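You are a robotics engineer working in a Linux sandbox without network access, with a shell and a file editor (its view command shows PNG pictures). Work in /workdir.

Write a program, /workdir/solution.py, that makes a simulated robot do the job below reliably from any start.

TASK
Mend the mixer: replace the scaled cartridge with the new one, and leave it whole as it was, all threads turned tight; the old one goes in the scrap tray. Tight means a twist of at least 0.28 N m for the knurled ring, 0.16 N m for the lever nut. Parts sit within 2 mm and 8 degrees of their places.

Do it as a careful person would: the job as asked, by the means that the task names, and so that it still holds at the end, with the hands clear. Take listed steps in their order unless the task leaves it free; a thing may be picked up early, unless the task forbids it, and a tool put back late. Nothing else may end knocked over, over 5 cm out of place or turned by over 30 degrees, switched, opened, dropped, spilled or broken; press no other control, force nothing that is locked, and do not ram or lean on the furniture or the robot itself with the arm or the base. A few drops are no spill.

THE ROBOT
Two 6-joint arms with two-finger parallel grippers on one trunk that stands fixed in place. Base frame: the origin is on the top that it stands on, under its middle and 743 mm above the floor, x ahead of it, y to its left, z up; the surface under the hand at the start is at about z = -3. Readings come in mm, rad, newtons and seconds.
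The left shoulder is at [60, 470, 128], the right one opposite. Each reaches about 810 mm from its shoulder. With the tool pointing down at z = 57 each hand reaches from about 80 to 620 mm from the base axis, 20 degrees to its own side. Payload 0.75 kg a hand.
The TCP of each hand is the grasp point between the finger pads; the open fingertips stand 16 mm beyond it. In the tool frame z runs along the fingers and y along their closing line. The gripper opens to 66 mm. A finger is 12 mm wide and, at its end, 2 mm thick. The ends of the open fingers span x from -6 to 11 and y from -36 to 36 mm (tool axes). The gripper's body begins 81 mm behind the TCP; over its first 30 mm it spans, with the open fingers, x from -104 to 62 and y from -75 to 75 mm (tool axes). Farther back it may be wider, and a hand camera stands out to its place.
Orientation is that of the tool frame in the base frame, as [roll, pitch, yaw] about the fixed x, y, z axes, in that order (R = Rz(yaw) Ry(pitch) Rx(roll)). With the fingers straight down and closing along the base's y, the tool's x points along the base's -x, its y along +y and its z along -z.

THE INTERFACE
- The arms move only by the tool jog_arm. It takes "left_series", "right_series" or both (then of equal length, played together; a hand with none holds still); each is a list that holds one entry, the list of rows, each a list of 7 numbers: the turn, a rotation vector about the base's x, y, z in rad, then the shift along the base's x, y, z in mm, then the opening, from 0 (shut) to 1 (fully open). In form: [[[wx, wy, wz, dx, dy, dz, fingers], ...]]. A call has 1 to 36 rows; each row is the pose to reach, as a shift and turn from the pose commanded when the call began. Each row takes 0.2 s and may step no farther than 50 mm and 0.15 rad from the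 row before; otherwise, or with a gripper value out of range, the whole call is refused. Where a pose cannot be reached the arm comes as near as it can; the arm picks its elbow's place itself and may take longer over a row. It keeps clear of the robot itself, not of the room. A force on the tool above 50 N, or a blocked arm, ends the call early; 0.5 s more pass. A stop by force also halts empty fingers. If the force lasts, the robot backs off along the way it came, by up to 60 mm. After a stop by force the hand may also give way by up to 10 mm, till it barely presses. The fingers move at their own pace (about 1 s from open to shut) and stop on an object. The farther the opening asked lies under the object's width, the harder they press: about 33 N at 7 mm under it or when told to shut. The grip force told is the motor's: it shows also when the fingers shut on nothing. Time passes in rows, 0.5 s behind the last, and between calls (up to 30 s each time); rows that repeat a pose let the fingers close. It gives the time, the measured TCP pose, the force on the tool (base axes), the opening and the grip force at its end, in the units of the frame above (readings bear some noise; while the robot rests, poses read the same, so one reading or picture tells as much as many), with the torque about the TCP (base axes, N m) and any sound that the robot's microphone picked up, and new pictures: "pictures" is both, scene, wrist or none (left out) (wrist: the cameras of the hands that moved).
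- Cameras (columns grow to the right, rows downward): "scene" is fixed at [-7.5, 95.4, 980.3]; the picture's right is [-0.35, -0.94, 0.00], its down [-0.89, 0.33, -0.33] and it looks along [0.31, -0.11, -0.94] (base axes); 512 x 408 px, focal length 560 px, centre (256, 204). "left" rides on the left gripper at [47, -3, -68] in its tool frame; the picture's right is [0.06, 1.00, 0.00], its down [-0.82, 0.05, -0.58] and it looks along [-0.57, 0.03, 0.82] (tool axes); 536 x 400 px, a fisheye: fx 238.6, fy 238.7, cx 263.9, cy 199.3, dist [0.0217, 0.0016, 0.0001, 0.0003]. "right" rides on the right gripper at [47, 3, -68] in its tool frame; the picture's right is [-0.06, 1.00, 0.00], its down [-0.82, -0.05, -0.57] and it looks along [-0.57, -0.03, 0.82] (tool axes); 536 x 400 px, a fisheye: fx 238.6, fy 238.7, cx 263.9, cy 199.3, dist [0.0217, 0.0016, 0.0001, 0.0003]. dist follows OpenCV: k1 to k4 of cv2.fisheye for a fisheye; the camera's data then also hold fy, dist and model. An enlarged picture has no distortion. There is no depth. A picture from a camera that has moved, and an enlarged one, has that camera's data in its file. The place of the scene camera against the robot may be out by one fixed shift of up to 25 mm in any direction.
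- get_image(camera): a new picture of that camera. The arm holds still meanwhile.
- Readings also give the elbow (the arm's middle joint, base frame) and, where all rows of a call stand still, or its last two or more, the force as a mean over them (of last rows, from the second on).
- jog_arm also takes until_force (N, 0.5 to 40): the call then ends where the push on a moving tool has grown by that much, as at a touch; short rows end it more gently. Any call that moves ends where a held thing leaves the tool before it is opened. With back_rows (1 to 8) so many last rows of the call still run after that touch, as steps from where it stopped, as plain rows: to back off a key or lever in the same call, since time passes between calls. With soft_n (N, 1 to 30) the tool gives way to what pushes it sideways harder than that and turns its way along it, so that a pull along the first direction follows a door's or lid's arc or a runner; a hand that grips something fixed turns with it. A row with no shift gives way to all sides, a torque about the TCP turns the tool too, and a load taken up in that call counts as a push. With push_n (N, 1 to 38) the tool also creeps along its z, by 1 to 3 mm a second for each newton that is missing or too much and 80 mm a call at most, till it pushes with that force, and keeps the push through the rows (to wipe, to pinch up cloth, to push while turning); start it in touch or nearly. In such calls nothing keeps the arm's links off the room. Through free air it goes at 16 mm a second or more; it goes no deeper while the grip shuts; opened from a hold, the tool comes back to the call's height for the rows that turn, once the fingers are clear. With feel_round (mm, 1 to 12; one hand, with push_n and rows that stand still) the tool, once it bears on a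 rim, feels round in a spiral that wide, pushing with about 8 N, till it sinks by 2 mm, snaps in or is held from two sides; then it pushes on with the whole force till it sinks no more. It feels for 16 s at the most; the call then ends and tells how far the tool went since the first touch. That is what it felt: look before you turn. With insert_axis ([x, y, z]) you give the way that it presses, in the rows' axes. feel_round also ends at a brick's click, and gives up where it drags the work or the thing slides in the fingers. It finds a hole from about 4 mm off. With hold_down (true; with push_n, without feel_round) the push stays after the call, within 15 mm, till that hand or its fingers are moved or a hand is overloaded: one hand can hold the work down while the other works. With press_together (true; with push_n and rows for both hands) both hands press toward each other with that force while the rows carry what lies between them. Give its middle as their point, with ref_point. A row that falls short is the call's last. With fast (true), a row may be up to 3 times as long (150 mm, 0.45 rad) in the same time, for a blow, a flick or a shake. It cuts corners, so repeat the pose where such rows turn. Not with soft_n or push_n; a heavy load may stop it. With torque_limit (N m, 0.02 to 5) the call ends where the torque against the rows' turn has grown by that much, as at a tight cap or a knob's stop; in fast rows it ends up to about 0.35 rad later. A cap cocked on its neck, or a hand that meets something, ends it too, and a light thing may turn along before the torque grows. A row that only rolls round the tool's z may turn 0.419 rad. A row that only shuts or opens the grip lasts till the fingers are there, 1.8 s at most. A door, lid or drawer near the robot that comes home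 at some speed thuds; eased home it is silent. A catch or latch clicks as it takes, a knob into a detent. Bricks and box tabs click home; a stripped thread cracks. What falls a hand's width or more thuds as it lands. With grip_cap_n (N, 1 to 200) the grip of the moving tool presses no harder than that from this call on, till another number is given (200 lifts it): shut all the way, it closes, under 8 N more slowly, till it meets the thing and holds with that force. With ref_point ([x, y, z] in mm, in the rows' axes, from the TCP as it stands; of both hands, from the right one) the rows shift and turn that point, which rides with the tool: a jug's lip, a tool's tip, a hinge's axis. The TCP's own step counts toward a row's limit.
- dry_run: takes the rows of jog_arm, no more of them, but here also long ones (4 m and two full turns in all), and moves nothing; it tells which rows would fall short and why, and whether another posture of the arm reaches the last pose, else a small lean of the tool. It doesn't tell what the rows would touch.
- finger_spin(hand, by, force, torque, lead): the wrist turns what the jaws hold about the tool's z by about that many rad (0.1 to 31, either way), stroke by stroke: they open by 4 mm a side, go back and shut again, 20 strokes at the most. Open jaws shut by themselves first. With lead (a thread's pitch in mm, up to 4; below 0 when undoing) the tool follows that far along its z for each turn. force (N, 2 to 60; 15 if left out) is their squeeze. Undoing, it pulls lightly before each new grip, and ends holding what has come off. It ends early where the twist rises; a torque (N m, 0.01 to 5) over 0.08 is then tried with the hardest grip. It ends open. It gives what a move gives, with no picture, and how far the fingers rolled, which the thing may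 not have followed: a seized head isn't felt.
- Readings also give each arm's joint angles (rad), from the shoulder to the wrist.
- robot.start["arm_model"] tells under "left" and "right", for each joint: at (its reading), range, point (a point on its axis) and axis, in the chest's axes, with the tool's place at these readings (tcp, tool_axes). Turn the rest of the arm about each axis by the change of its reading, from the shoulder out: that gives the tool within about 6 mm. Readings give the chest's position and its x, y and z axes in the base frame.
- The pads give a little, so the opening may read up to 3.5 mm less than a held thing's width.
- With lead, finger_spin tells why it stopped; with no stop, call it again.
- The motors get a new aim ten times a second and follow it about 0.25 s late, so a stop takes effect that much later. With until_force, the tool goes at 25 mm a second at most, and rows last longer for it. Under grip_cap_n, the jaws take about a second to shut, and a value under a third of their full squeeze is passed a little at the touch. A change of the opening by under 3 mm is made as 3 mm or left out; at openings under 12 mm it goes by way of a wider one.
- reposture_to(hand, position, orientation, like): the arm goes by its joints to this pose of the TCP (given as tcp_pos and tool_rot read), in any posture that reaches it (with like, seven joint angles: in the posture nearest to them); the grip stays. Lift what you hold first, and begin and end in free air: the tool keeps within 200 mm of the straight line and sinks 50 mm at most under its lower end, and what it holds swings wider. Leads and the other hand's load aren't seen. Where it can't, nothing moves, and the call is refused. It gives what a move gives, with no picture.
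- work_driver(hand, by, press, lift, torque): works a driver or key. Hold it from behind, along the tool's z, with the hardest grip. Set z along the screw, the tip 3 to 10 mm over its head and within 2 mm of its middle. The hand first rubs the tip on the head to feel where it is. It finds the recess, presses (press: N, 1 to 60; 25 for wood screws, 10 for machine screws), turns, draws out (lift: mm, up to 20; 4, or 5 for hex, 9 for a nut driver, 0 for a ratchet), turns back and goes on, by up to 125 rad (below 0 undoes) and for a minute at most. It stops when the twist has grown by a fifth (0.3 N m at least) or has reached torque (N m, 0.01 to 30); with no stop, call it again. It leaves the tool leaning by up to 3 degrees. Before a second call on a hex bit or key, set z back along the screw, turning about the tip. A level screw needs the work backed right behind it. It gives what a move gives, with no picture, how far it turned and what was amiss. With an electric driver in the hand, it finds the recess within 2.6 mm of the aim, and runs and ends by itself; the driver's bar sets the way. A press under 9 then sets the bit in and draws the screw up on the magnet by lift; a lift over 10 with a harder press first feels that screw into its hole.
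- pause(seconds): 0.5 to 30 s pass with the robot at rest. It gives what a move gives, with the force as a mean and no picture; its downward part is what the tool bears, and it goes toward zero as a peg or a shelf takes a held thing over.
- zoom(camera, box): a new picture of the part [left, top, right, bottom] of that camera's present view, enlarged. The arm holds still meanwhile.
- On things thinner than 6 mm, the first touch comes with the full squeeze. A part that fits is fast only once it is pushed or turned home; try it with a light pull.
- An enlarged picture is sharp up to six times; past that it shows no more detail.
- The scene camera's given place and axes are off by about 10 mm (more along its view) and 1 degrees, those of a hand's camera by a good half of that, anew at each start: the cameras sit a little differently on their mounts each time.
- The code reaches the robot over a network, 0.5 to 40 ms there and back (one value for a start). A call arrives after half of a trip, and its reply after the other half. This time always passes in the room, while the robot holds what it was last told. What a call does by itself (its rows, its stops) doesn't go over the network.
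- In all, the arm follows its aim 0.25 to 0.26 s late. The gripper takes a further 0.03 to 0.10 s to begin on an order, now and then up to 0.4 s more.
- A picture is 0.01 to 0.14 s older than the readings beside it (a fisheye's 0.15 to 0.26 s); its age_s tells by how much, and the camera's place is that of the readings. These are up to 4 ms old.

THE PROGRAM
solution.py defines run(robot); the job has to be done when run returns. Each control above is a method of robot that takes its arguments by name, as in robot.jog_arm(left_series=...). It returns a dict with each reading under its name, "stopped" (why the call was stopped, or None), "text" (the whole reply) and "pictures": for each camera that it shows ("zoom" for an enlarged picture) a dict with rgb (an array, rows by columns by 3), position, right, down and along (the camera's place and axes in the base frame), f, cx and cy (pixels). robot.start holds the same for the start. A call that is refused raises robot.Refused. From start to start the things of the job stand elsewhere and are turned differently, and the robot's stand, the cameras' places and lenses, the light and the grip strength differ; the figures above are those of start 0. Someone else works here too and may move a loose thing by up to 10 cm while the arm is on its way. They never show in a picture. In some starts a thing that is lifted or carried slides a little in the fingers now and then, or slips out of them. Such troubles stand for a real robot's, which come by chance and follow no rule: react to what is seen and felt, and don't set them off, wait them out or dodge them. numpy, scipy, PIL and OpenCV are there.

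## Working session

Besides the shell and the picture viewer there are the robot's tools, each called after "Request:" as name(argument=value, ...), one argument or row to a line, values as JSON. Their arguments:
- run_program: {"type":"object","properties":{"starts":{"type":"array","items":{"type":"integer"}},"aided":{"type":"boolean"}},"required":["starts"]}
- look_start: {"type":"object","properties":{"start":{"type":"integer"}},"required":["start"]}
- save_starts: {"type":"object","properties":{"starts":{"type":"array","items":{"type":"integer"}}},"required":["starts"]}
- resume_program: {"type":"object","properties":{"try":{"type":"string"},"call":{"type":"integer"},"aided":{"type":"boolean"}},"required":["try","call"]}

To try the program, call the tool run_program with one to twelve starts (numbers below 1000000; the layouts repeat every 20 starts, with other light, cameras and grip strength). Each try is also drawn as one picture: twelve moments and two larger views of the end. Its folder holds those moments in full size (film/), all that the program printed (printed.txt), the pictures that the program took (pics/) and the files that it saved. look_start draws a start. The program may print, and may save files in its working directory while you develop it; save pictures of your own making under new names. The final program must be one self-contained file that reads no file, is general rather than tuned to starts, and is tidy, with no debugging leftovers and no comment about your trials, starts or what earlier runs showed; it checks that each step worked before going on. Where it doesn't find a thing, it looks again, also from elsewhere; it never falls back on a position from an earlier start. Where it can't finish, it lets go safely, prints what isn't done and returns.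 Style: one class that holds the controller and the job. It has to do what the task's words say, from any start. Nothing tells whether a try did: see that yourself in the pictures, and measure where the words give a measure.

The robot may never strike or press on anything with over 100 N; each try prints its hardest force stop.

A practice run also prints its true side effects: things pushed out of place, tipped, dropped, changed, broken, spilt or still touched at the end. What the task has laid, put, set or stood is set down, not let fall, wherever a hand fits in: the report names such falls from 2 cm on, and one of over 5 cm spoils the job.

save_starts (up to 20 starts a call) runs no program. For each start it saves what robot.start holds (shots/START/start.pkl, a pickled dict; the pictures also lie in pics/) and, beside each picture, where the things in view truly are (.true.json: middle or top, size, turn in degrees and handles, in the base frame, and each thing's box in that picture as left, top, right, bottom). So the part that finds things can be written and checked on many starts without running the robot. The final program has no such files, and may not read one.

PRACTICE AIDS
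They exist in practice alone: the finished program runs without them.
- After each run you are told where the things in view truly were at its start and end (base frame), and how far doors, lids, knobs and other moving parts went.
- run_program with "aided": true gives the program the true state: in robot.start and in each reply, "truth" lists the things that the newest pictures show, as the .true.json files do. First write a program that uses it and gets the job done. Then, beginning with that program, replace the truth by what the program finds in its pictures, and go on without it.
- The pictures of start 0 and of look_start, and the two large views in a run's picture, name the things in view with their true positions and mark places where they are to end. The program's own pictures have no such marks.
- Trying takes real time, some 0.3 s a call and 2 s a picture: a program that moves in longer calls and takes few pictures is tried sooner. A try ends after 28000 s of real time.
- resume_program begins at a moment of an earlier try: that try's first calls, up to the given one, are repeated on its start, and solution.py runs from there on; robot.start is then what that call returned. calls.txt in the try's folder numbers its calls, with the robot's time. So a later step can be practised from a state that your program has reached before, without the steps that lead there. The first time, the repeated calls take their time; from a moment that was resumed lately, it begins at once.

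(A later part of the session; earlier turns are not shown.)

```bash
cd /workdir && ls runs/030_start0 && cat runs/030_start0/log.txt | tail -40 && wc -l src/*.py dev/*.py
```

```text
calls.txt
film
film.png
hist.pkl
log.txt
moves.txt
pics
pics.pkl
printed.txt
solution.py
# 0 look over the table
[51] look_for left new cartridge [198.7  52.4 275. ] 165 -> ([ 211.4 -117.8   -1.1]@-137, 0.39) 
[56] look_for left new cartridge [410.3 203.7 275. ] 165 -> (None, 0.00) 
[61] look_for left new cartridge [499.5 448.  275. ] 165 -> (None, 0.00) 
[66] look_for left new cartridge [174.4 270.5 275. ] 165 -> (None, 0.00) 
[71] look_for left new cartridge [285.4 424.3 275. ] 165 -> (None, 0.00) 
[92] look_for right new cartridge [198.7 -52.4 275. ] 165 -> ([ 208.7 -130.2   -1.1]@161, 0.57) 
[97] look_for right new cartridge [ 410.3 -203.7  275. ] 165 -> (None, 0.00) 
[102] look_for right new cartridge [ 499.5 -448.   275. ] 165 -> (None, 0.00) 
[107] look_for right new cartridge [ 174.4 -270.5  275. ] 165 -> ([ 203.  -138.8   -1.1]@-6, 0.44) 
[112] look_for right new cartridge [ 285.4 -424.3  275. ] 165 -> (None, 0.00) 
Traceback (most recent call last):
  File "/workdir/dev/drive.py", line 49, in drive
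    log('#',k,what);step();job.done=k+1;checkpoint(job,str(k))
                    ~~~~^^
  File "/workdir/dev/mixer.py", line 905, in survey
    raise Unfinished("the new cartridge or the scrap tray was not found")
mixer.Unfinished: the new cartridge or the scrap tray was not found

real 120
   265 src/a_geom.py
   123 src/b_vis.py
   227 src/b_wparts.py
   264 src/c_ctl.py
   527 src/d_job.py
    65 dev/base.py
   203 dev/c_ctl_old.py
    58 dev/drive.py
    85 dev/harness.py
    26 dev/lay.py
  1406 dev/mixer.py
    14 dev/plot.py
    19 dev/t1.py
     7 dev/t10.py
    14 dev/t11.py
    20 dev/t12.py
     9 dev/t13.py
    11 dev/t14.py
    39 dev/t15.py
    17 dev/t16.py
    11 dev/t2.py
    44 dev/t3.py
    24 dev/t4.py
     7 dev/t5.py
    18 dev/t6.py
    18 dev/t7.py
    39 dev/t8.py
    17 dev/t9.py
    17 dev/t_lag.py
   161 dev/vis.py
    21 dev/vv.py
  3776 total
```

```bash
cd /workdir && cat src/a_geom.py src/b_vis.py
```

```text
"""Replace the cartridge of a mixer tap and put the tap together again.

Lengths are in mm, angles in rad. A pose is a 4 x 4 matrix.
"""
from functools import partial

import cv2
import numpy as np
from scipy.optimize import least_squares
from scipy.spatial.transform import Rotation

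X, Y, Z = np.eye(3)
DOWN = np.diag([-1.0, 1.0, -1.0])
HANDS = ("left", "right")
HOME = np.array([220.0, 0, 300])
JOINTS = [0, 1, 3, 4, 5, 6]
COMPLIANCE = np.array([0, 3.85, 3.85, 0, 0, 0]) * 1e-6
OPENING = 66.0
TIP = 16.0
SPARE_GAP = 15.0
STROKE = 4.9
FAR = 520.0
SURE = 0.6


# ---------------------------------------------------------------- geometry

def turn(w):
    return Rotation.from_rotvec(w).as_matrix()


def rotvec(rot):
    return Rotation.from_matrix(rot).as_rotvec()


def pose(rot=np.eye(3), at=(0, 0, 0)):
    m = np.eye(4)
    m[:3, :3], m[:3, 3] = rot, at
    return m


def inverse(m):
    return pose(m[:3, :3].T, -m[:3, :3].T @ m[:3, 3])


def apply(m, points):
    return np.asarray(points, float) @ m[:3, :3].T + m[:3, 3]


def nudge(m, x):
    """The pose turned by x[:3] (in 0.01 rad) and shifted by x[3:6], in its own axes."""
    return m @ pose(turn(np.asarray(x[:3]) / 100), x[3:6])


def upright(at, yaw=0.0):
    return pose(turn(Z * yaw), at)


def pointing_down(at, yaw=0.0):
    return pose(turn(Z * yaw) @ DOWN, at)


def raised(m, height):
    return pose(at=Z * height) @ m


def heading(m):
    """The yaw of a pose; it serves for upright things and for a tool that points down."""
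    return np.arctan2(-m[0, 1], m[1, 1])


def bearing(v):
    return np.arctan2(v[1], v[0])


def wrap(angle, period=2 * np.pi):
    return (angle + period / 2) % period - period / 2


def unit(v):
    return v / (np.linalg.norm(v, axis=-1, keepdims=True) + 1e-12)


def orthonormal(columns):
    u, _, vt = np.linalg.svd(np.array(columns, float).T)
    return u @ vt


def forward(arm, q):
    """The tool's pose at these joint angles, and its Jacobian (shift, then turn)."""
    m, axes, points = pose(at=arm["chest"]), [], []
    for axis, point, rot in zip(arm["axes"], arm["points"], turn(arm["axes"] * (q - arm["at"])[:, None])):
        axes.append(m[:3, :3] @ axis)
        points.append(apply(m, point))
        m = m @ pose(rot, point - rot @ point)
    m = m @ arm["tool"]
    return m, np.hstack([np.cross(axes, m[:3, 3] - points), axes]).T


def difference(goal, now):
    return np.r_[goal[:3, 3] - now[:3, 3], rotvec(goal[:3, :3] @ now[:3, :3].T)]


def joints_for(arm, goal, q):
    """The joint angles next to q that give this pose, and by how many mm they miss it."""
    weight = np.array([1, 1, 1, 200, 200, 200])
    for _ in range(40):
        now, jac = forward(arm, q)
        miss = difference(goal, now) * weight
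        if np.linalg.norm(miss) < 1e-3:
            break
        jac = jac * weight[:, None]
        step = np.linalg.solve(jac.T @ jac + 4 * np.eye(6), jac.T @ miss)
        q = np.clip(q + step * min(1, 0.4 / (abs(step).max() + 1e-12)), *arm["range"].T)
    return q, np.linalg.norm(miss)


# ---------------------------------------------------------------- pictures

def project(pic, points):
    """Pixels of points given in the camera's axes."""
    x, y, z = np.moveaxis(np.asarray(points, float), -1, 0)
    if pic.get("model") == "fisheye":
        r = np.hypot(x, y) + 1e-9
        angle = np.arctan2(r, z)
        scale = angle * np.polyval([*pic["dist"][::-1], 1], angle ** 2) / r
    else:
        scale = 1 / np.maximum(z, 1e-3)
    return np.stack([pic["f"] * x * scale + pic["cx"], pic.get("fy", pic["f"]) * y * scale + pic["cy"]], -1)


def sight_lines(pic, pixels):
    """Directions, in the camera's axes, that these pixels look along."""
    pixels = np.asarray(pixels, float)
    x = (pixels[..., 0] - pic["cx"]) / pic["f"]
    y = (pixels[..., 1] - pic["cy"]) / pic.get("fy", pic["f"])
    if pic.get("model") != "fisheye":
        return unit(np.stack([x, y, np.ones_like(x)], -1))
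    angle = r = np.hypot(x, y) + 1e-9
    for _ in range(6):
        angle = r / np.polyval([*pic["dist"][::-1], 1], angle ** 2)
    return np.stack([x / r * np.sin(angle), y / r * np.sin(angle), np.cos(angle)], -1)


def given_pose(pic):
    return pose(orthonormal([pic["right"], pic["down"], pic["along"]]), pic["position"])


def sample(image, pixels):
    """The image at these pixels; NaN outside of it."""
    pixels = np.asarray(pixels, np.float32)
    flat = pixels.reshape(-1, 2) - 0.5
    padded = np.resize(flat, (-(-len(flat) // 1024), 1024, 2))
    values = cv2.remap(image, padded, None, cv2.INTER_LINEAR, borderValue=(np.nan,) * 4)
    return values.reshape(-1, *image.shape[2:])[:len(flat)].reshape(pixels.shape[:-1] + image.shape[2:])


def smooth(pic, sigma=0.8):
    return cv2.GaussianBlur(pic["rgb"].astype(np.float32), (0, 0), sigma)


def blueness(rgb):
    return (rgb[..., 2] - rgb[..., 0]) / (rgb[..., 2] + rgb[..., 0] + 12)


def outline(pic, m, points, along, outward):
    """Pixels and outward pixel normals of edge points of a thing at pose m in the camera's axes."""
    pixels = project(pic, apply(m, points))
    tangent = project(pic, apply(m, points + 0.1 * along)) - pixels
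    normal = unit(tangent[..., ::-1] * [-1, 1])
    side = ((project(pic, apply(m, points + 0.1 * outward)) - pixels) * normal).sum(-1)
    return pixels, normal * np.where(side < 0, -1, 1)[..., None]


def find_edges(image, pixels, normals, reach):
    """The steepest step on each normal, and its strength: a rise in a plain image, any in colour."""
    steps = np.arange(-reach - 0.5, reach + 0.6, 0.5)
    line = pixels[:, None] + normals[:, None] * steps[:, None]
    side = (normals[:, ::-1] * [-1, 1])[:, None]
    profile = np.mean([sample(image, line + k * side) for k in (-1.5, 0, 1.5)], 0)
    slope = profile[:, 2:] - profile[:, :-2]
    if slope.ndim == 3:
        slope = np.linalg.norm(slope, axis=2)
    seen = ~np.isnan(slope).any(1)
    slope = np.nan_to_num(slope)
    best = np.clip(slope.argmax(1), 1, slope.shape[1] - 2)
    before, peak, after = (slope[np.arange(len(slope)), best + k] for k in (-1, 0, 1))
    fine = np.clip(0.5 * (before - after) / np.minimum(before - 2 * peak + after, -1e-6), -1, 1)
    return pixels + normals * (steps[best + 1] + 0.5 * fine)[:, None], peak * seen


def circle(radius, height, count=48):
    """Points, tangents and outward directions of a level circle round the z axis."""
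    angle = np.arange(count) * 2 * np.pi / count
    outward = np.stack([np.cos(angle), np.sin(angle), 0 * angle], -1)
    return outward * radius + Z * height, np.cross(Z, outward), outward


def grid(span, step):
    """Level shifts within a square."""
    s = np.arange(-span, span + step / 2, step)
    return np.stack([*np.meshgrid(s, s), np.zeros((len(s), len(s)))], -1).reshape(-1, 3)



def in_sight(pic, points):
    """Which points of the room lie well inside the lens's field and are not hidden by the fingers."""
    eye = apply(inverse(pic["tool"]), pic["pose"][:3, 3])
    rays = apply(inverse(pic["tool"]), points) - eye
    seen = (unit(apply(inverse(pic["pose"]), points))[..., 2] > 0.62) & (unit(rays)[..., 2] > 0.4)
    for above in (0, 3, 6, 10, 15, 21, 28, 36, 45, 55):
        share = (TIP + 1 - above - eye[2]) / np.maximum(rays[..., 2], 1)
        x, y = eye[0] + rays[..., 0] * share, abs(eye[1] + rays[..., 1] * share) - pic["gap"] / 2
        seen &= ~((share < 1) & (x > -4 - 0.4 * above) & (x < 10 + 0.2 * above) & (y > -1.5) & (y < 4 + 0.8 * above))
    return seen


def top_view(pic, points):
    """The picture's colours at points of the room; NaN where they are not seen."""
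    image = smooth(pic)
    if pic.get("held"):
        name, m = pic["held"]
        corners = np.vstack([hull(PARTS[name]) * [1.25, 1.25, height] for height in (-0.2, 1.1)])
        pixels = project(pic, apply(inverse(pic["pose"]) @ pic["tool"] @ m, corners))
        cv2.fillConvexPoly(image, cv2.convexHull(pixels.astype(np.int32)), (np.nan,) * 3)
    colours = sample(image, project(pic, apply(inverse(pic["pose"]), points)))
    colours[~in_sight(pic, points)] = np.nan
    return colours


# ---------------------------------------------------------------- the table

CELL = 4.0
TABLE = np.stack(np.meshgrid(np.arange(-60, 640, CELL), np.arange(-480, 620, CELL), [0.0], indexing="ij"), -1)[:, :, 0]


def is_red(colours):
    return colours[..., 0] > 1.9 * colours[..., 1] + 4


def is_bare(colours):
    """Which cells of a top view have the colour of the table, which fills most of the robot's reach."""
    blue = blueness(colours)
    near = blue[(TABLE[..., 0] < 400) & (abs(TABLE[..., 1]) < 380) & ~np.isnan(blue)]
    return abs(blue - np.percentile(near, 70)) < 0.11 if len(near) else blue > 1


def spot_rectangle(votes, half, height):
    """The pose of the rectangle that best holds the cells voting 1 and shuts out those voting -1, or None."""
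    x, y, _ = np.moveaxis(grid(30 * CELL, CELL).reshape(61, 61, 3), -1, 0)
    best = 0.5, None
    for yaw in np.radians(np.arange(-90, 90, 3)):
        c, s = np.cos(yaw), np.sin(yaw)
        beyond = np.maximum(abs(c * x + s * y) - half[0], abs(c * y - s * x) - half[1]).T
        inside, around = beyond < 0, (beyond >= 0) & (beyond < 20)
        score = cv2.filter2D(votes.astype(np.float32), -1, inside / inside.sum() - around / around.sum(),
                             borderType=cv2.BORDER_CONSTANT) / 2
        if score.max() > best[0]:
            best = score.max(), upright(TABLE.reshape(-1, 3)[score.argmax()] + Z * height, yaw)
    return best[1]


def spot_plate(pic):
    colours = top_view(pic, TABLE + Z * PLATE[2])
    return spot_rectangle(np.where(is_bare(colours) | is_red(colours), -1, 1) * ~np.isnan(colours[..., 0]), PLATE, 0)

# ---------------------------------------------------------------- the fingers and the mixer

FINGER_OUTLINE = np.array([[12.05, 12, -6.9], [7.7, 1.55, 16], [7.7, 0, 16], [-2.42, 0, 16.2], [-15.64, 3.68, -20]])
PLATE = np.array([55.1, 80.1, 8.4])
DISC_RADIUS, DISC_HEIGHT = 7.4, 161.8


def finger_outline(gap):
    """Points, tangents and outward directions of both fingers' silhouettes, in the tool's axes."""
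    points, along, outward = [], [], []
    corners = FINGER_OUTLINE + Y * (gap / 2 - 0.07)
    for i, count, out in ((0, 14, X + Y), (2, 8, -Y), (3, 16, -Y)):
        share = np.linspace(0, 1, count + 2)[1:-1, None]
        for mirror in ([1, 1, 1], [1, -1, 1]):
            points.append((corners[i] + (corners[i + 1] - corners[i]) * share) * mirror)
            along.append(np.tile(unit(corners[i + 1] - corners[i]) * mirror, (count, 1)))
            outward.append(np.tile(out * mirror, (count, 1)))
    return np.vstack(points), np.vstack(along), np.vstack(outward)


def fit_mount(shots, given):
    """The camera's pose on the tool, from (picture, finger gap) pairs, and the share of edges that agree."""
    grays = [np.log(smooth(pic).mean(2) + 10) for pic, _ in shots]
    shifts = np.concatenate([grid(12, 1.0) + Z * z for z in np.arange(-14, 14.1, 1.5)]) @ given[:3, :3].T
    score = 0
    for (pic, gap), gray in zip(shots, grays):
        points, along, outward = (a[::2] for a in finger_outline(gap))
        normals = outline(pic, inverse(given), points, along, outward)[1]
        pixels = project(pic, apply(inverse(given), points - shifts[:, None]))
        soft = cv2.GaussianBlur(gray, (0, 0), 3)
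        rise = sample(soft, pixels + 6 * normals) - sample(soft, pixels - 6 * normals)
        score = score + np.clip(np.nan_to_num(rise), -0.7, 0.7).sum(1)
    x = np.r_[0, 0, 0, shifts[score.argmax()] @ given[:3, :3]]
    for reach in (12, 6, 3):
        found = []
        for (pic, gap), gray in zip(shots, grays):
            points, along, outward = finger_outline(gap)
            pixels, normals = outline(pic, inverse(nudge(given, x)), points, along, outward)
            edges, strength = find_edges(gray, pixels, normals, reach)
            edges = find_edges(np.exp(gray), edges, normals, 2)[0]
            found.append((pic, *(a[strength > 0.04] for a in (points, edges, normals))))

        def misses(x):
            m = inverse(nudge(given, x))
            return np.concatenate([((project(pic, apply(m, p)) - e) * n).sum(1) for pic, p, e, n in found]
                                  + [x[:3] / 3, x[3:] / 30])
        fit = least_squares(misses, x, loss="soft_l1", f_scale=reach / 6)
        x = fit.x
    return nudge(given, x), (abs(fit.fun[:-6]) < 1).sum() / (len(points) * len(shots))


def plate_outline(eye, count=28):
    """Points, tangents and outward directions of the base plate's rim that the mixer does not hide."""
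    points, outward = [], []
    for out in (X, -X, Y, -Y):
        half, side = abs(out) @ PLATE, np.cross(Z, out)
        slant = unit(np.array([max(half - 1 - eye @ out, 0), eye[2] - PLATE[2]]))
        length = np.linspace(-1, 1, count)[:, None] * (abs(side) @ PLATE - 4)
        points.append(out * (half - 1 + slant[1]) + Z * (PLATE[2] - 1 + slant[0]) + side * length)
        outward.append(np.tile(out, (count, 1)))
    points, outward = np.vstack(points), np.vstack(outward)
    x, y, z = np.moveaxis(points + (eye - points) * np.linspace(0, 150 / eye[2], 30)[:, None, None], -1, 0)
    seen = ~((np.hypot(x, y) < 27) | ((x < 0) & (x > -130) & (abs(y) < 16) & (z > 40))).any(0)
    return points[seen], np.cross(Z, outward[seen]), outward[seen]


def plate_edges(pic, m, reach):
    points, along, outward = plate_outline(inverse(m)[:3, 3])
    pixels, normals = outline(pic, m, points, along, outward)
    scale = pic["f"] / np.linalg.norm(m[:3, 3])
    edges, strength = find_edges(blueness(smooth(pic)), pixels, normals, max(2, reach * scale))
    good = (strength > max(0.008, 0.3 * np.percentile(strength, 70))) & in_sight(pic, apply(pic["pose"] @ m, points))
    return points[good], edges[good], normals[good] / scale


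def search_plate(pic, m, span):
    """The plate's pose, shifted and turned in its own plane to where its rim shows best."""
    points, _, outward = plate_outline(inverse(m)[:3, 3], 14)
    blue = blueness(smooth(pic, 1.2 * pic["f"] / np.linalg.norm(m[:3, 3])))
    shifts, best = grid(span, 1.5), (-np.inf, m)
    for yaw in np.radians(np.linspace(-1, 1, 7) * span / 4):
        for lift in np.linspace(-1, 1, 3) * span / 3:
            trial = m @ upright(Z * lift, yaw)
            outer, inner = (sample(blue, project(pic, apply(trial, points + k * outward + shifts[:, None])))
                            for k in (2.5, -2.5))
            score = np.clip(np.nan_to_num(outer - inner), -0.12, 0.12).sum(1)
            if score.max() > best[0]:
                best = score.max(), trial @ pose(at=shifts[score.argmax()])
    return best[1]


def search_circle(pic, m, radius, height, span):
    """The level shift and the scale at which a circle lies best on edges, and how well (0 to 1)."""
    gray = smooth(pic, 1.0).mean(2)
    slope = np.dstack([cv2.Sobel(gray, -1, 1, 0), cv2.Sobel(gray, -1, 0, 1)]) / 8
    shifts, best = grid(span, 0.3), (-1, None, None)
    for scale in (0.92, 0.96, 1, 1.04, 1.08):
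        points, along, outward = circle(radius * scale, height, 32)
        normals = outline(pic, m, points, along, outward)[1]
        g = sample(slope, project(pic, apply(m, points + shifts[:, None])))
        score = np.nan_to_num((g * normals).sum(-1) ** 2 / ((g * g).sum(-1) + 4)).mean(1)
        if score.max() > best[0]:
            best = score.max(), shifts[score.argmax()], scale
    return best


def fit_mixer(pic, m, span):
    """The whole mixer's pose in the camera's axes, from its plate and the disc on its nut, or None."""
    m = search_plate(pic, m, span)
    score, shift, scale = search_circle(pic, m, DISC_RADIUS, DISC_HEIGHT, min(span, 20))
    if score < 0.7:
        return None
    points, along, outward = circle(DISC_RADIUS * scale, DISC_HEIGHT)
    pixels, normals = outline(pic, m, points + shift, along, outward)
    disc = (circle(DISC_RADIUS, DISC_HEIGHT)[0], find_edges(smooth(pic), pixels, normals, 3)[0],
            normals * np.linalg.norm(m[:3, 3]) / pic["f"])
    for reach in (5, 2.5, 1.5):
        points, edges, normals = (np.vstack(a) for a in zip(plate_edges(pic, m, reach), disc))
        fit = least_squares(lambda x: ((project(pic, apply(nudge(m, x), points)) - edges) * normals).sum(1),
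                            np.zeros(6), loss="soft_l1" if reach > 3 else "cauchy", f_scale=reach / 6)
        m = nudge(m, fit.x)
    return m if (abs(fit.fun[:-48]) < 0.5).sum() > 40 else None
```

```bash
cd /workdir && cat src/b_wparts.py
```

```text
# ---------------------------------------------------------------- the parts

OLD, NEW = "old cartridge", "new cartridge"


def mirrored(lines, *mirrors):
    lines = np.array(lines, float).reshape(-1, 2, 3)
    for mirror in mirrors:
        lines = np.concatenate([lines, lines * mirror])
    return lines


# Each part in its own axes, with the origin in the middle of its foot.
#   rims: radius, height, rounding, side (1 outer, -1 hole), face (1 top, -1 underside)
#   lines: straight edges, which tell how it is turned; solids: radius, from height, to height
#   seat: its foot's height on the mixer; grip: the fingertips' height on it; width: the gap when it is held
#   ledge: a finger gap at which the fingertips land on it, and the height of that face
#   thread: pitch, the least turns from start to tight, the twist asked for, the twist aimed at, the last steps
CARTRIDGE = {
    "rims": [(17.5, 31, 0.5, 1, 1), (12.5, 50, 0.5, 1, 1), (17.5, 4, 0.5, 1, -1), (1.2, 86.5, 0, 1, 1)],
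    "lines": mirrored([[6.5, 1, 50], [10.5, 1, 50], [4.4, 0.5, 71.7], [4.4, 3.5, 71.7], [0.5, 4.4, 71.7], [3.5, 4.4, 71.7]],
                      [1, -1, 1], [-1, 1, 1]),
    "solids": [(17.5, 0, 31), (12.5, 31, 50), (5.3, 50, 70), (3.5, 70, 85)],
    "seat": 70.5, "grip": 40.5, "width": 24.9, "ledge": (17, 50)}
PARTS = {
    "nut": {"rims": [(7.4, 15.1, 0, 1, 1), (11.8, 14.8, 2.5, 1, 1), (11.8, 0.3, 0.5, 1, -1)],
            "lines": mirrored([]), "solids": [(12, 0, 15)],
            "seat": 146.7, "grip": 4.3, "width": 22.8, "ledge": (13, 15), "thread": (1.0, 3.0, 0.16, 0.29, 0.1)},
    "lever": {"rims": [(3.45, 17, 0.3, -1, 1), (23.3, 13.2, 0.5, 1, 1)],
              "lines": mirrored([[-30, 9, 12], [-84, 9, 20.8]], [1, -1, 1]), "solids": [(24, 0, 17)],
              "seat": 129.7, "grip": 4.5, "width": 47.4, "ledge": (20, 17)},
    "dome": {"rims": [(12.2, 20.6, 0.5, -1, 1), (23.8, 20.4, 10, 1, 1), (23.7, 0.3, 0.5, 1, -1)],
             "lines": mirrored([]), "solids": [(24, 0, 21)],
             "seat": 108.4, "grip": 3.8, "width": 47.0, "ledge": (25, 20.6)},
    "ring": {"rims": [(13.4, 18, 0.5, -1, 1), (20.25, 18.2, 0.5, 1, 1), (20, 8, 0.5, 1, -1)],
             "lines": mirrored([]), "solids": [(20.5, 0, 18)],
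             "seat": 100.6, "grip": 10.8, "width": 40.0, "ledge": (31, 18), "thread": (1.5, 2.0, 0.28, 0.46, 0.06)},
    OLD: CARTRIDGE,
    NEW: CARTRIDGE}


def rim_edges(shape, eye):
    edges = []
    for radius, height, rounding, side, face in shape["rims"]:
        points, along, outward = circle(radius - side * rounding, height - face * rounding, 40 if radius > 5 else 20)
        sideways, upward = ((eye - points) * outward).sum(1) * side, (eye - points)[:, 2] * face
        skyline, crease = sideways * upward < 0, (sideways > 0) & (upward > 0)
        normal = unit(np.where(skyline, np.abs([upward, sideways]), 1).T)
        points = points + rounding * (normal[:, :1] * outward * side + normal[:, 1:] * Z * face)
        edges.append(np.stack([points, along, outward])[:, skyline | crease & (rounding < 1)])
    return np.concatenate(edges, 1)


def line_edges(shape):
    edges = [np.zeros((3, 0, 3))]
    for start, end in shape["lines"]:
        points = np.linspace(start, end, 3 + int(np.linalg.norm(end - start) / 4))
        along = np.broadcast_to(unit(end - start), points.shape)
        edges.append(np.stack([points, along, np.cross(Z, along)]))
    return np.concatenate(edges, 1)


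def hull(shape):
    """Points round the top of a part, in its own axes."""
    return np.vstack([circle(radius, top, 16)[0] for radius, _, top in shape["solids"]] + [line_edges(shape)[0] * [1.06, 1, 1]])


def part_edges(pic, shape, m, rims=True, lines=True):
    """Points, tangents and outward directions of those edges of a part at pose m that the picture can show."""
    eye = apply(inverse(m), pic["pose"][:3, 3])
    edges = np.concatenate([rim_edges(shape, eye)] * rims + [line_edges(shape)] * lines, 1)
    x, y, z = np.moveaxis(edges[0] + unit(eye - edges[0]) * np.arange(2, 100, 2)[:, None, None], -1, 0)
    seen = in_sight(pic, apply(m, edges[0]))
    for radius, low, high in shape["solids"][1:]:
        seen &= ~((np.hypot(x, y) < radius) & (z > low) & (z < high)).any(0)
    return edges[:, seen]


def edge_field(pic, sigma):
    """The direction of the edge at each pixel, as a doubled angle's cosine and sine that fade where there is none."""
    colours = np.log(smooth(pic, sigma) + 15)
    gx, gy = cv2.Sobel(colours, -1, 1, 0), cv2.Sobel(colours, -1, 0, 1)
    xx, yy, xy = (gx * gx).sum(2), (gy * gy).sum(2), (gx * gy).sum(2)
    floor = max(4 * np.percentile(xx + yy, 40), (0.15 / sigma) ** 2)
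    return np.dstack([xx - yy, 2 * xy]) / (xx + yy + floor)[..., None]


def edge_scores(pic, field, m, edges, shifts=np.zeros((1, 3))):
    """How well (up to 1) these edges of a part at pose m lie on the picture's, for each shift in its axes."""
    m = inverse(pic["pose"]) @ m
    nx, ny = outline(pic, m, *edges)[1].T
    found = np.nan_to_num(sample(field, project(pic, apply(m, edges[0] + shifts[:, None]))))
    return (found[..., 0] * (nx * nx - ny * ny) + found[..., 1] * 2 * nx * ny).sum(1) / max(len(nx), 20)


def pixels_per_mm(pic, at):
    return pic["f"] / max(apply(inverse(pic["pose"]), at)[2], 40)


def best_turn(pic, field, shape, m):
    """The pose turned about its own axis to where the part's straight edges show best."""
    trials = [m @ upright((0, 0, 0), yaw) for yaw in np.radians(np.arange(0, 360, 1.5))]
    return max(trials, key=lambda t: edge_scores(pic, field, t, line_edges(shape), grid(0.6, 0.6)).max())


def refine_part(pic, shape, m, slack):
    """The pose fitted to the edges, as far as its slack (see nudge) lets it; and how well it then lies on them."""
    start, x, scale = m, np.zeros(6), pixels_per_mm(pic, apply(m, Z * shape["grip"]))
    colours = np.sqrt(smooth(pic) + 5)
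    for reach in (1.6, 0.9, 0.5):
        edges = part_edges(pic, shape, m)
        if edges.shape[1] < 20:
            return m, 0.0
        pixels, normals = outline(pic, inverse(pic["pose"]) @ m, *edges)
        found, strength = find_edges(colours, pixels, normals, max(reach * scale, 1.5))
        weight = np.minimum(strength / (np.median(strength) + 1e-6), 1) / scale

        def misses(x):
            pixels = project(pic, apply(inverse(pic["pose"]) @ slack(start, x), edges[0]))
            return np.r_[((pixels - found) * normals).sum(1) * weight, x / 30, x[2] * (len(shape["lines"]) == 0)]
        x = least_squares(misses, x, loss="cauchy", f_scale=reach / 4).x
        m = slack(start, x)
    return m, edge_scores(pic, edge_field(pic, max(0.3 * scale, 1)), m, edges)[0]


def on_table(m, x):
    return nudge(m, x * [0, 0, 3, 1, 1, 0])


def has_colour_of(pic, name, m):
    """Tells the new cartridge, which is bluer than the table, from all else."""
    shape = PARTS[name]
    inner, outer = (blueness(top_view(pic, apply(m, circle(*c)[0])))
                    for c in ((shape["solids"][0][0] - 7, shape["rims"][1][1]), (45, 0)))
    inner, outer = inner[~np.isnan(inner)], outer[~np.isnan(outer)]
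    return len(inner) > 0 and len(outer) > 0 and (np.median(inner) > np.percentile(outer, 75)) == (name == NEW)


def find_standing(pic, name, around, span):
    """The pose of a part that stands on the table within so many mm of a point, or None."""
    shape, found = PARTS[name], []
    field = edge_field(pic, max(0.7 * pixels_per_mm(pic, around), 1))
    shifts = grid(15, 1.25)
    for tile in grid(30 * np.ceil((span - 15) / 30), 30):
        m = upright(around + tile)
        edges = part_edges(pic, shape, m, lines=False)
        if edges.shape[1] > 30:
            scores = edge_scores(pic, field, m, edges[:, ::2], shifts)
            found.append((scores.max(), m @ pose(at=shifts[scores.argmax()])))
    best = None, 0.0
    for score, m in sorted(found, key=lambda f: -f[0])[:6]:
        if score > 0.4 and has_colour_of(pic, name, m):
            if len(shape["lines"]):
                m = best_turn(pic, field, shape, m)
            best = max(best, refine_part(pic, shape, m, on_table), key=lambda fit: fit[1])
    return best


def find_held(pic, name, held):
    """The pose in the tool's axes of a part between the fingers, which may have slid and swung from the given one."""
    shape, tool = PARTS[name], pic["tool"]

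    def in_fingers(m, x):
        return nudge(tool, x * [0.1, 1, 0, 1, 0.3, 1]) @ inverse(tool) @ nudge(m, x * [0, 0, 3, 0, 0, 0])
    field = edge_field(pic, 0.6 * pixels_per_mm(pic, tool[:3, 3]))
    slides = grid(10, 0.8)[:, [0, 2, 1]]
    best = -1, None
    for swing in np.radians(np.arange(-24, 25, 4)):
        m = tool @ pose(turn(Y * swing), Z * 10) @ pose(at=-Z * 10) @ held
        shifts = slides @ tool[:3, :3].T @ m[:3, :3]
        scores = edge_scores(pic, field, m, part_edges(pic, shape, m), shifts)
        scores -= 0.005 * np.linalg.norm(slides, axis=1) + 0.15 * abs(swing)
        if scores.max() > best[0]:
            best = scores.max(), m @ pose(at=shifts[scores.argmax()])
    m, score = refine_part(pic, shape, best[1], in_fingers)
    return inverse(tool) @ m, score


# ---------------------------------------------------------------- room to move

TRAY = np.array([80.0, 60.0, 30.0])
TRAY_FLOOR = 4.0
HAND_BLOCKS = ((25, 62, 15, 70), (-40, 40, 75, 92), (-135, 0, 35, 95))


def rectangle(half, height):
    """Points along the sides of a level rectangle."""
    corners = np.array([[1, 1], [1, -1], [-1, -1], [-1, 1], [1, 1]]) * half[:2]
    points = np.vstack([np.linspace(a, b, 2 + int(np.linalg.norm(b - a) / 7)) for a, b in zip(corners, corners[1:])])
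    return np.c_[points, np.full(len(points), height)]


def column(radius, heights):
    return np.vstack([circle(radius, height, int(radius))[0] for height in heights])


MIXER_HULL = np.vstack([rectangle(PLATE, PLATE[2]), rectangle([50, 13], 88) - 74 * X, column(24, (40, 75, 108))])
POST_HULL = np.vstack([column(58, [50]), column(45, [90]), column(28, range(100, 500, 50))])


def level_distance(a, b):
    return np.linalg.norm((np.asarray(a) - b)[..., :2], axis=-1)


def overlap(obstacles, m, gap, margin, carried=None):
    """By how much a tool at pose m must rise to keep a margin from these points. Carried: points in its axes."""
    x, y, z = apply(inverse(m), obstacles[level_distance(obstacles, m[:3, 3]) < 150 + margin]).T
    side = abs(y) - gap / 2 - margin
    finger = np.max([(side - 2) / 0.45, (-x - 3 - margin) / 0.42, (x - 8 - margin) / 0.3, 0 * x], 0)
    underside = np.where((side < 26) & (abs(x) < 30 + margin), np.minimum(finger, 55), np.inf)
    for low, high, half, above in HAND_BLOCKS:
        below = (x > low - margin) & (x < high + margin) & (abs(y) < half + margin)
        underside[below] = np.minimum(underside[below], above)
    if carried is not None and len(x):
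        below = level_distance(np.c_[x, y][:, None], carried[:, :2]).min(1) < margin + 4
        underside[below] = TIP - carried[:, 2].max()
    return np.max(TIP - z - underside, initial=-1000) + margin / 2


def spot_tray(pics):
    """The pose of the scrap tray's rim, or None."""
    views = [top_view(pic, TABLE + Z * TRAY[2]) for pic in pics]
    seen = np.sum([~np.isnan(colours[..., 0]) for colours in views], 0)
    red = np.sum([is_red(colours) for colours in views], 0)
    return spot_rectangle((2 * red - seen) / np.maximum(seen, 1), TRAY, 0)
```

```bash
cd /workdir && cat src/c_ctl.py
```

```text
# ---------------------------------------------------------------- the job

class Unfinished(Exception):
    """The job cannot go on."""


class Dropped(Exception):
    """A part has left the fingers."""


class MixerRepair:
    """Controls both arms and carries out the repair."""

    def __init__(self, robot):
        self.robot = robot
        self.now = robot.start
        self.lens, self.arm, self.given_mount, self.mount = {}, {}, {}, {}
        self.offset, self.drift, self.aim, self.extra_sag, self.extra_play, self.opening = {}, {}, {}, {}, {}, {}
        for hand in HANDS:
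            model = robot.start["arm_model"][hand]
            self.arm[hand] = {
                "chest": np.array(robot.start["chest position"]),
                "at": np.array(model["at"])[JOINTS], "range": np.array(model["range"])[JOINTS],
                "axes": unit(np.array(model["axis"])[JOINTS]), "points": np.array(model["point"])[JOINTS],
                "tool": pose(orthonormal(model["tool_axes"]), model["tcp"])}
            self.lens[hand] = robot.start["pictures"][hand]
            self.given_mount[hand] = inverse(self.read_tool(hand)) @ given_pose(self.lens[hand])
            self.mount[hand] = self.given_mount[hand]
            self.offset[hand], self.drift[hand], self.opening[hand] = np.zeros(6), np.zeros(3), 1.0
            self.extra_sag[hand], self.extra_play[hand] = np.zeros(6), np.zeros(6)
            read = self.read_tool(hand)
            self.aim[hand] = pointing_down(read[:3, 3] + 4 * Z, np.round(heading(read), 1))
        self.mixer = self.tray = self.bare = self.clutter = None
        self.floor, self.places, self.tops, self.held = {}, {}, {}, {}

    # ------------------------------------------------------------ where the tool is

    def read_tool(self, hand):
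        return pose(Rotation.from_euler("xyz", self.now[hand + "_tool_rot"]).as_matrix(), self.now[hand + "_tcp_pos"])

    def joints(self, hand, read=None):
        """The motors' angles, taken from the read pose, which has more digits."""
        read = self.read_tool(hand) if read is None else read
        return joints_for(self.arm[hand], read, np.array(self.now[hand + "_joint angles"])[JOINTS])[0]

    def tool(self, hand, read=None):
        """The tool's true pose."""
        return pose(at=self.drift[hand]) @ forward(self.arm[hand], self.joints(hand, read) + self.offset[hand])[0]

    def shoulder(self, hand):
        """The point of the table that the arm swings about."""
        return self.arm[hand]["points"][0] * [1, 1, 0]

    def gap(self, hand):
        return self.now[hand + "_finger_gap"]

    def reach(self, hand, at):
        return level_distance(at, self.shoulder(hand))

    def ceiling(self, hand, at):
        """How high the tool can be at this place, pointing down."""
        return np.sqrt(max(598 ** 2 - self.reach(hand, at - self.drift[hand]) ** 2, 130 ** 2)) - 72

    def outward(self, hand, at):
        """The tool's heading at this place when the last joint is in the middle of its range."""
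        return bearing(at - self.shoulder(hand))

    def unwound(self, hand, m):
        middle = self.outward(hand, m[:3, 3])
        return middle + wrap(heading(m) - middle)

    # ------------------------------------------------------------ moving

    def dead_band(self, hand, q):
        """How far ahead of each joint its command rests, and by how much more it must lead to move it."""
        reach = abs(forward(self.arm[hand], q)[1][2])
        sag = np.array([0, 5.6 - 0.051 * reach[1], -0.03 * reach[2], 0, 0, 0])
        play = np.array([3, 0.03 * reach[1] - 1, 0.028 * reach[2], 2, 2, 4])
        return sag / 1000 + self.extra_sag[hand], np.maximum(play / 1000 + self.extra_play[hand], 0)

    def jog(self, hand, rows, **options):
        """Play rows of a turn and a shift, and keep track of the commanded pose."""
        rows = [[*map(float, row), self.opening[hand]] for row in rows]
        self.now = self.robot.jog_arm(**{hand + "_series": [rows]}, **options)
        aim = self.aim[hand]
        self.aim[hand] = pose(turn(rows[-1][:3]) @ aim[:3, :3], aim[:3, 3] + rows[-1][3:6])
        if self.now["stopped"]:
            q = self.joints(hand)
            self.aim[hand] = forward(self.arm[hand], q + self.dead_band(hand, q)[0])[0]

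    def follow(self, hand, path, load=None, **options):
        """Lead the joints through these angles, bearing down with so many newtons.

        With no load given the tool is in free air, and what is left over corrects the dead bands.
        """
        held, side, aims = self.joints(hand), np.zeros(6), []
        for q in path:
            moving = abs(q - held) > 0.001
            side, held = np.where(moving, np.sign(q - held), side), np.where(moving, q, held)
            sag, play = self.dead_band(hand, held)
            strain = -forward(self.arm[hand], held)[1][2] * (load or 0) * COMPLIANCE
            aims.append(forward(self.arm[hand], held + sag + side * play + strain)[0])
        first = difference(aims[0], self.aim[hand])
        count = int(max(np.linalg.norm(first[:3]) / 48, np.linalg.norm(first[3:]) / 0.145)) + 1
        aims[:0] = [pose(turn(-first[3:] * k / count) @ aims[0][:3, :3], aims[0][:3, 3] - first[:3] * k / count)
                    for k in range(count - 1, 0, -1)]
        for k in range(0, len(aims), 30):
            self.jog(hand, [np.roll(difference(m, self.aim[hand]), 3) for m in aims[k:k + 30]], **options)
            if self.now["stopped"]:
                return False
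        if load is None:
            left = np.clip(held - self.joints(hand), -0.012, 0.012)
            self.extra_sag[hand] = np.clip(self.extra_sag[hand] + 0.25 * left, -0.015, 0.015)
            self.extra_play[hand] = np.clip(self.extra_play[hand] + 0.08 * left * side, -0.005, 0.004)
        return True

    def move(self, hand, goal, speed=28.0, load=None, **options):
        """Go straight to a true pose, by so many mm a row at the most."""
        arm, start, q = self.arm[hand], self.tool(hand), self.joints(hand)
        roll = self.unwound(hand, goal) - self.unwound(hand, start)
        lean = rotvec(turn(-Z * roll) @ goal[:3, :3] @ start[:3, :3].T)
        shift = goal[:3, 3] - start[:3, 3]
        count = 3 + int(1.3 * max(np.linalg.norm(shift) / speed, (abs(roll) + np.linalg.norm(lean)) / 0.11))
        share, path = np.linspace(0, 1, count + 1)[1:], []
        for s in share - 0.25 * np.sin(2 * np.pi * share) / (2 * np.pi):
            at = start[:3, 3] + shift * s
            at[2] = min(at[2], self.ceiling(hand, at))
            between = pose(turn(Z * roll * s) @ turn(lean * s) @ start[:3, :3], at - self.drift[hand])
            q = joints_for(arm, between, q + self.offset[hand])[0] - self.offset[hand]
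            path.append(q)
        return self.follow(hand, path, load, **options)

    def settle(self, hand, goal, within=0.5, height=1.0, point=Z * TIP, tries=14):
        """Correct the tool till a point that rides with it is at its goal, with as few joints as will do."""
        limits = np.array([within, within, height, 0.012, 0.012, 0.014])

        def excess(miss):
            return max(np.linalg.norm(part) for part in np.split(miss / limits, [2, 3, 5]))
        for _ in range(tries):
            now, q = self.tool(hand), self.joints(hand)
            miss = np.r_[apply(goal, point) - apply(now, point), difference(goal, now)[3:]]
            if excess(miss) < 1:
                return True
            jac = forward(self.arm[hand], q + self.offset[hand])[1]
            jac[:3] += np.cross(jac[3:].T, now[:3, :3] @ point).T
            for used in ([3, 4, 5], [0, 3, 4, 5], [0, 2, 3, 4, 5], [0, 1, 2, 3, 4, 5]):
                step = np.zeros(6)
                step[used] = np.linalg.lstsq(jac[:, used] / limits[:, None], miss / limits, rcond=None)[0]
                if excess(miss - jac @ step) < 0.75:
                    break
            self.follow(hand, [q + step * s for s in (0.6, 0.9, 1)])
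        return False

    def roll(self, hand, angle, rise=0.0, **options):
        """Turn the last joint alone, anticlockwise as seen from above; gives how far it went."""
        before, count = self.joints(hand)[5], int(abs(angle) / 0.41) + 1
        row = np.r_[-self.aim[hand][:3, 2] * angle, Z * rise] / count
        self.jog(hand, [row * (k + 1) for k in range(count)], **options)
        return (self.joints(hand)[5] - before) * np.sign(self.arm[hand]["axes"][5, 2])

    def fingers(self, hand, gap, **options):
        self.opening[hand] = float(np.clip(gap / OPENING, 0, 1))
        self.jog(hand, [np.zeros(6)] * 2, **options)

    # ------------------------------------------------------------ looking

    def with_pose(self, hand, pic):
        """The picture with its camera's true pose, and the motors' angles when it was taken."""
        read = given_pose(pic) @ inverse(self.given_mount[hand])
        tool = self.tool(hand, read)
        return dict(pic, pose=tool @ self.mount[hand], tool=tool, gap=self.gap(hand), joints=self.joints(hand, read),
                    held=self.held.get(hand))

    def wide(self, hand):
        self.rest()
        return self.with_pose(hand, self.robot.get_image(camera=hand)["pictures"][hand])

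    def close_up(self, hand, points, margin=6):
        """An enlarged picture that holds these points."""
        self.rest()
        pixels = project(self.lens[hand], apply(inverse(self.tool(hand) @ self.mount[hand]), points))
        size = np.array(self.lens[hand]["rgb"].shape[1::-1])
        low = np.clip(pixels.min(0) - margin, 0, size - 20)
        high = np.clip(pixels.max(0) + margin, low + 20, size)
        box = [int(v) for v in (*low, *high)]
        return self.with_pose(hand, self.robot.zoom(camera=hand, box=box)["pictures"]["zoom"])

    def rest(self):
        self.now = self.robot.pause(seconds=0.5)

    # ------------------------------------------------------------ calibration

    def calibrate_camera(self, hand):
        """Find how the camera sits on the hand from the outline of the fingers."""
        shots = []
        for gap in (24, 54):
            self.fingers(hand, gap)
            shots.append((self.close_up(hand, apply(self.tool(hand), finger_outline(gap)[0]), 18), self.gap(hand)))
        self.fingers(hand, OPENING)
        mount, share = fit_mount(shots, self.given_mount[hand])
        if share > 0.5:
            self.mount[hand] = mount

    def plate_corners(self):
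        return apply(self.mixer, [[x * PLATE[0], y * PLATE[1], PLATE[2]] for x in (-1, 1) for y in (-1, 1)])

    def fit_arm(self, hand, views, mount):
        """Fit the joints' offsets and the camera's mount to views of the mixer, whose place the left arm settles."""
        marks = np.array([[0, 0, 0], [0, 0, DISC_HEIGHT], [0, 80, 0]])
        tips = apply(inverse(mount), [[0, -30, TIP], [0, 30, TIP]])
        trust = 1 if hand == "left" else 0.3

        def misses(x):
            camera, mixer = nudge(mount, x[6:12]), nudge(self.mixer, np.r_[0, 0, x[12:]])
            seen = [apply(forward(self.arm[hand], q + x[:6] / 100)[0] @ camera @ m, marks) - apply(mixer, marks)
                    for q, m in views]
            return np.r_[np.ravel(seen) * trust, np.ravel(apply(camera, tips) - apply(mount, tips)) * 3,
                         x[:3] / 1.5, x[3:6] / 8, x[6:9] / 0.6, x[12:] * [10, 0.05, 0.05, 0.3] * (hand == "right")]
        x = least_squares(misses, np.r_[self.offset[hand] * 100, np.zeros(10)], loss="soft_l1", f_scale=0.5).x
        self.offset[hand], self.mount[hand] = x[:6] / 100, nudge(mount, x[6:12])
        mixer = nudge(self.mixer, np.r_[0, 0, x[12:]])
        if hand == "left":
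            self.mixer = mixer
        self.drift[hand] = self.mixer[:3, 3] - mixer[:3, 3]

    def calibration_poses(self, hand):
        if hand == "left":
            return [self.mixer @ pointing_down(at, yaw) for *at, yaw in (
                (0, 0, 245, 0), (0, 0, 215, 0), (0, 0, 215, -1.6), (-10, 0, 215, -3.1), (-40, 20, 250, -2.6),
                (30, 60, 260, 0.5), (50, -20, 225, 0), (0, -45, 225, -0.5), (0, 0, 200, 0))]
        shoulder, poses = self.shoulder(hand), []
        ahead = min(bearing(self.mixer[:3, 3] - shoulder), 1.15)
        for reach, swing, height, yaw in ((450, 0, 290, 0), (480, 0, 220, 0.2), (470, -0.25, 270, -0.2),
                                          (380, 0, 230, 0), (500, 0.05, 240, -0.2)):
            at = shoulder + turn(Z * (ahead + swing)) @ X * reach + Z * height
            poses.append(pointing_down(at, bearing(self.mixer[:3, 3] - at) + yaw))
        return poses

    def calibrate_arm(self, hand):
        """Look at the mixer from several poses, to learn how the arm's readings err."""
        views, mount = [], self.mount[hand]
        for k in range(len(self.calibration_poses(hand))):
            self.move(hand, self.calibration_poses(hand)[k])
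            for span in (10, 30) if views else (30, 60):
                nut = apply(self.mixer, circle(14, DISC_HEIGHT)[0])
                pic = self.close_up(hand, np.vstack([self.plate_corners(), nut]), span)
                seen = fit_mixer(pic, inverse(pic["pose"]) @ self.mixer, span)
                if seen is not None:
                    views.append((pic["joints"], seen))
                    self.fit_arm(hand, views, mount)
                    break
        if len(views) < (4 if hand == "left" else 1):
            raise Unfinished(f"the {hand} hand could not make out the mixer")
        self.floor[hand] = self.mixer[2, 3] - 1

    def find_mixer(self):
        for x, y in ((200, 140), (300, 200), (200, 300), (150, 60)):
            self.move("left", pointing_down([x, y, 300]))
            self.mixer = spot_plate(self.wide("left"))
            if self.mixer is not None:
                return
        raise Unfinished("the mixer was not found")
```

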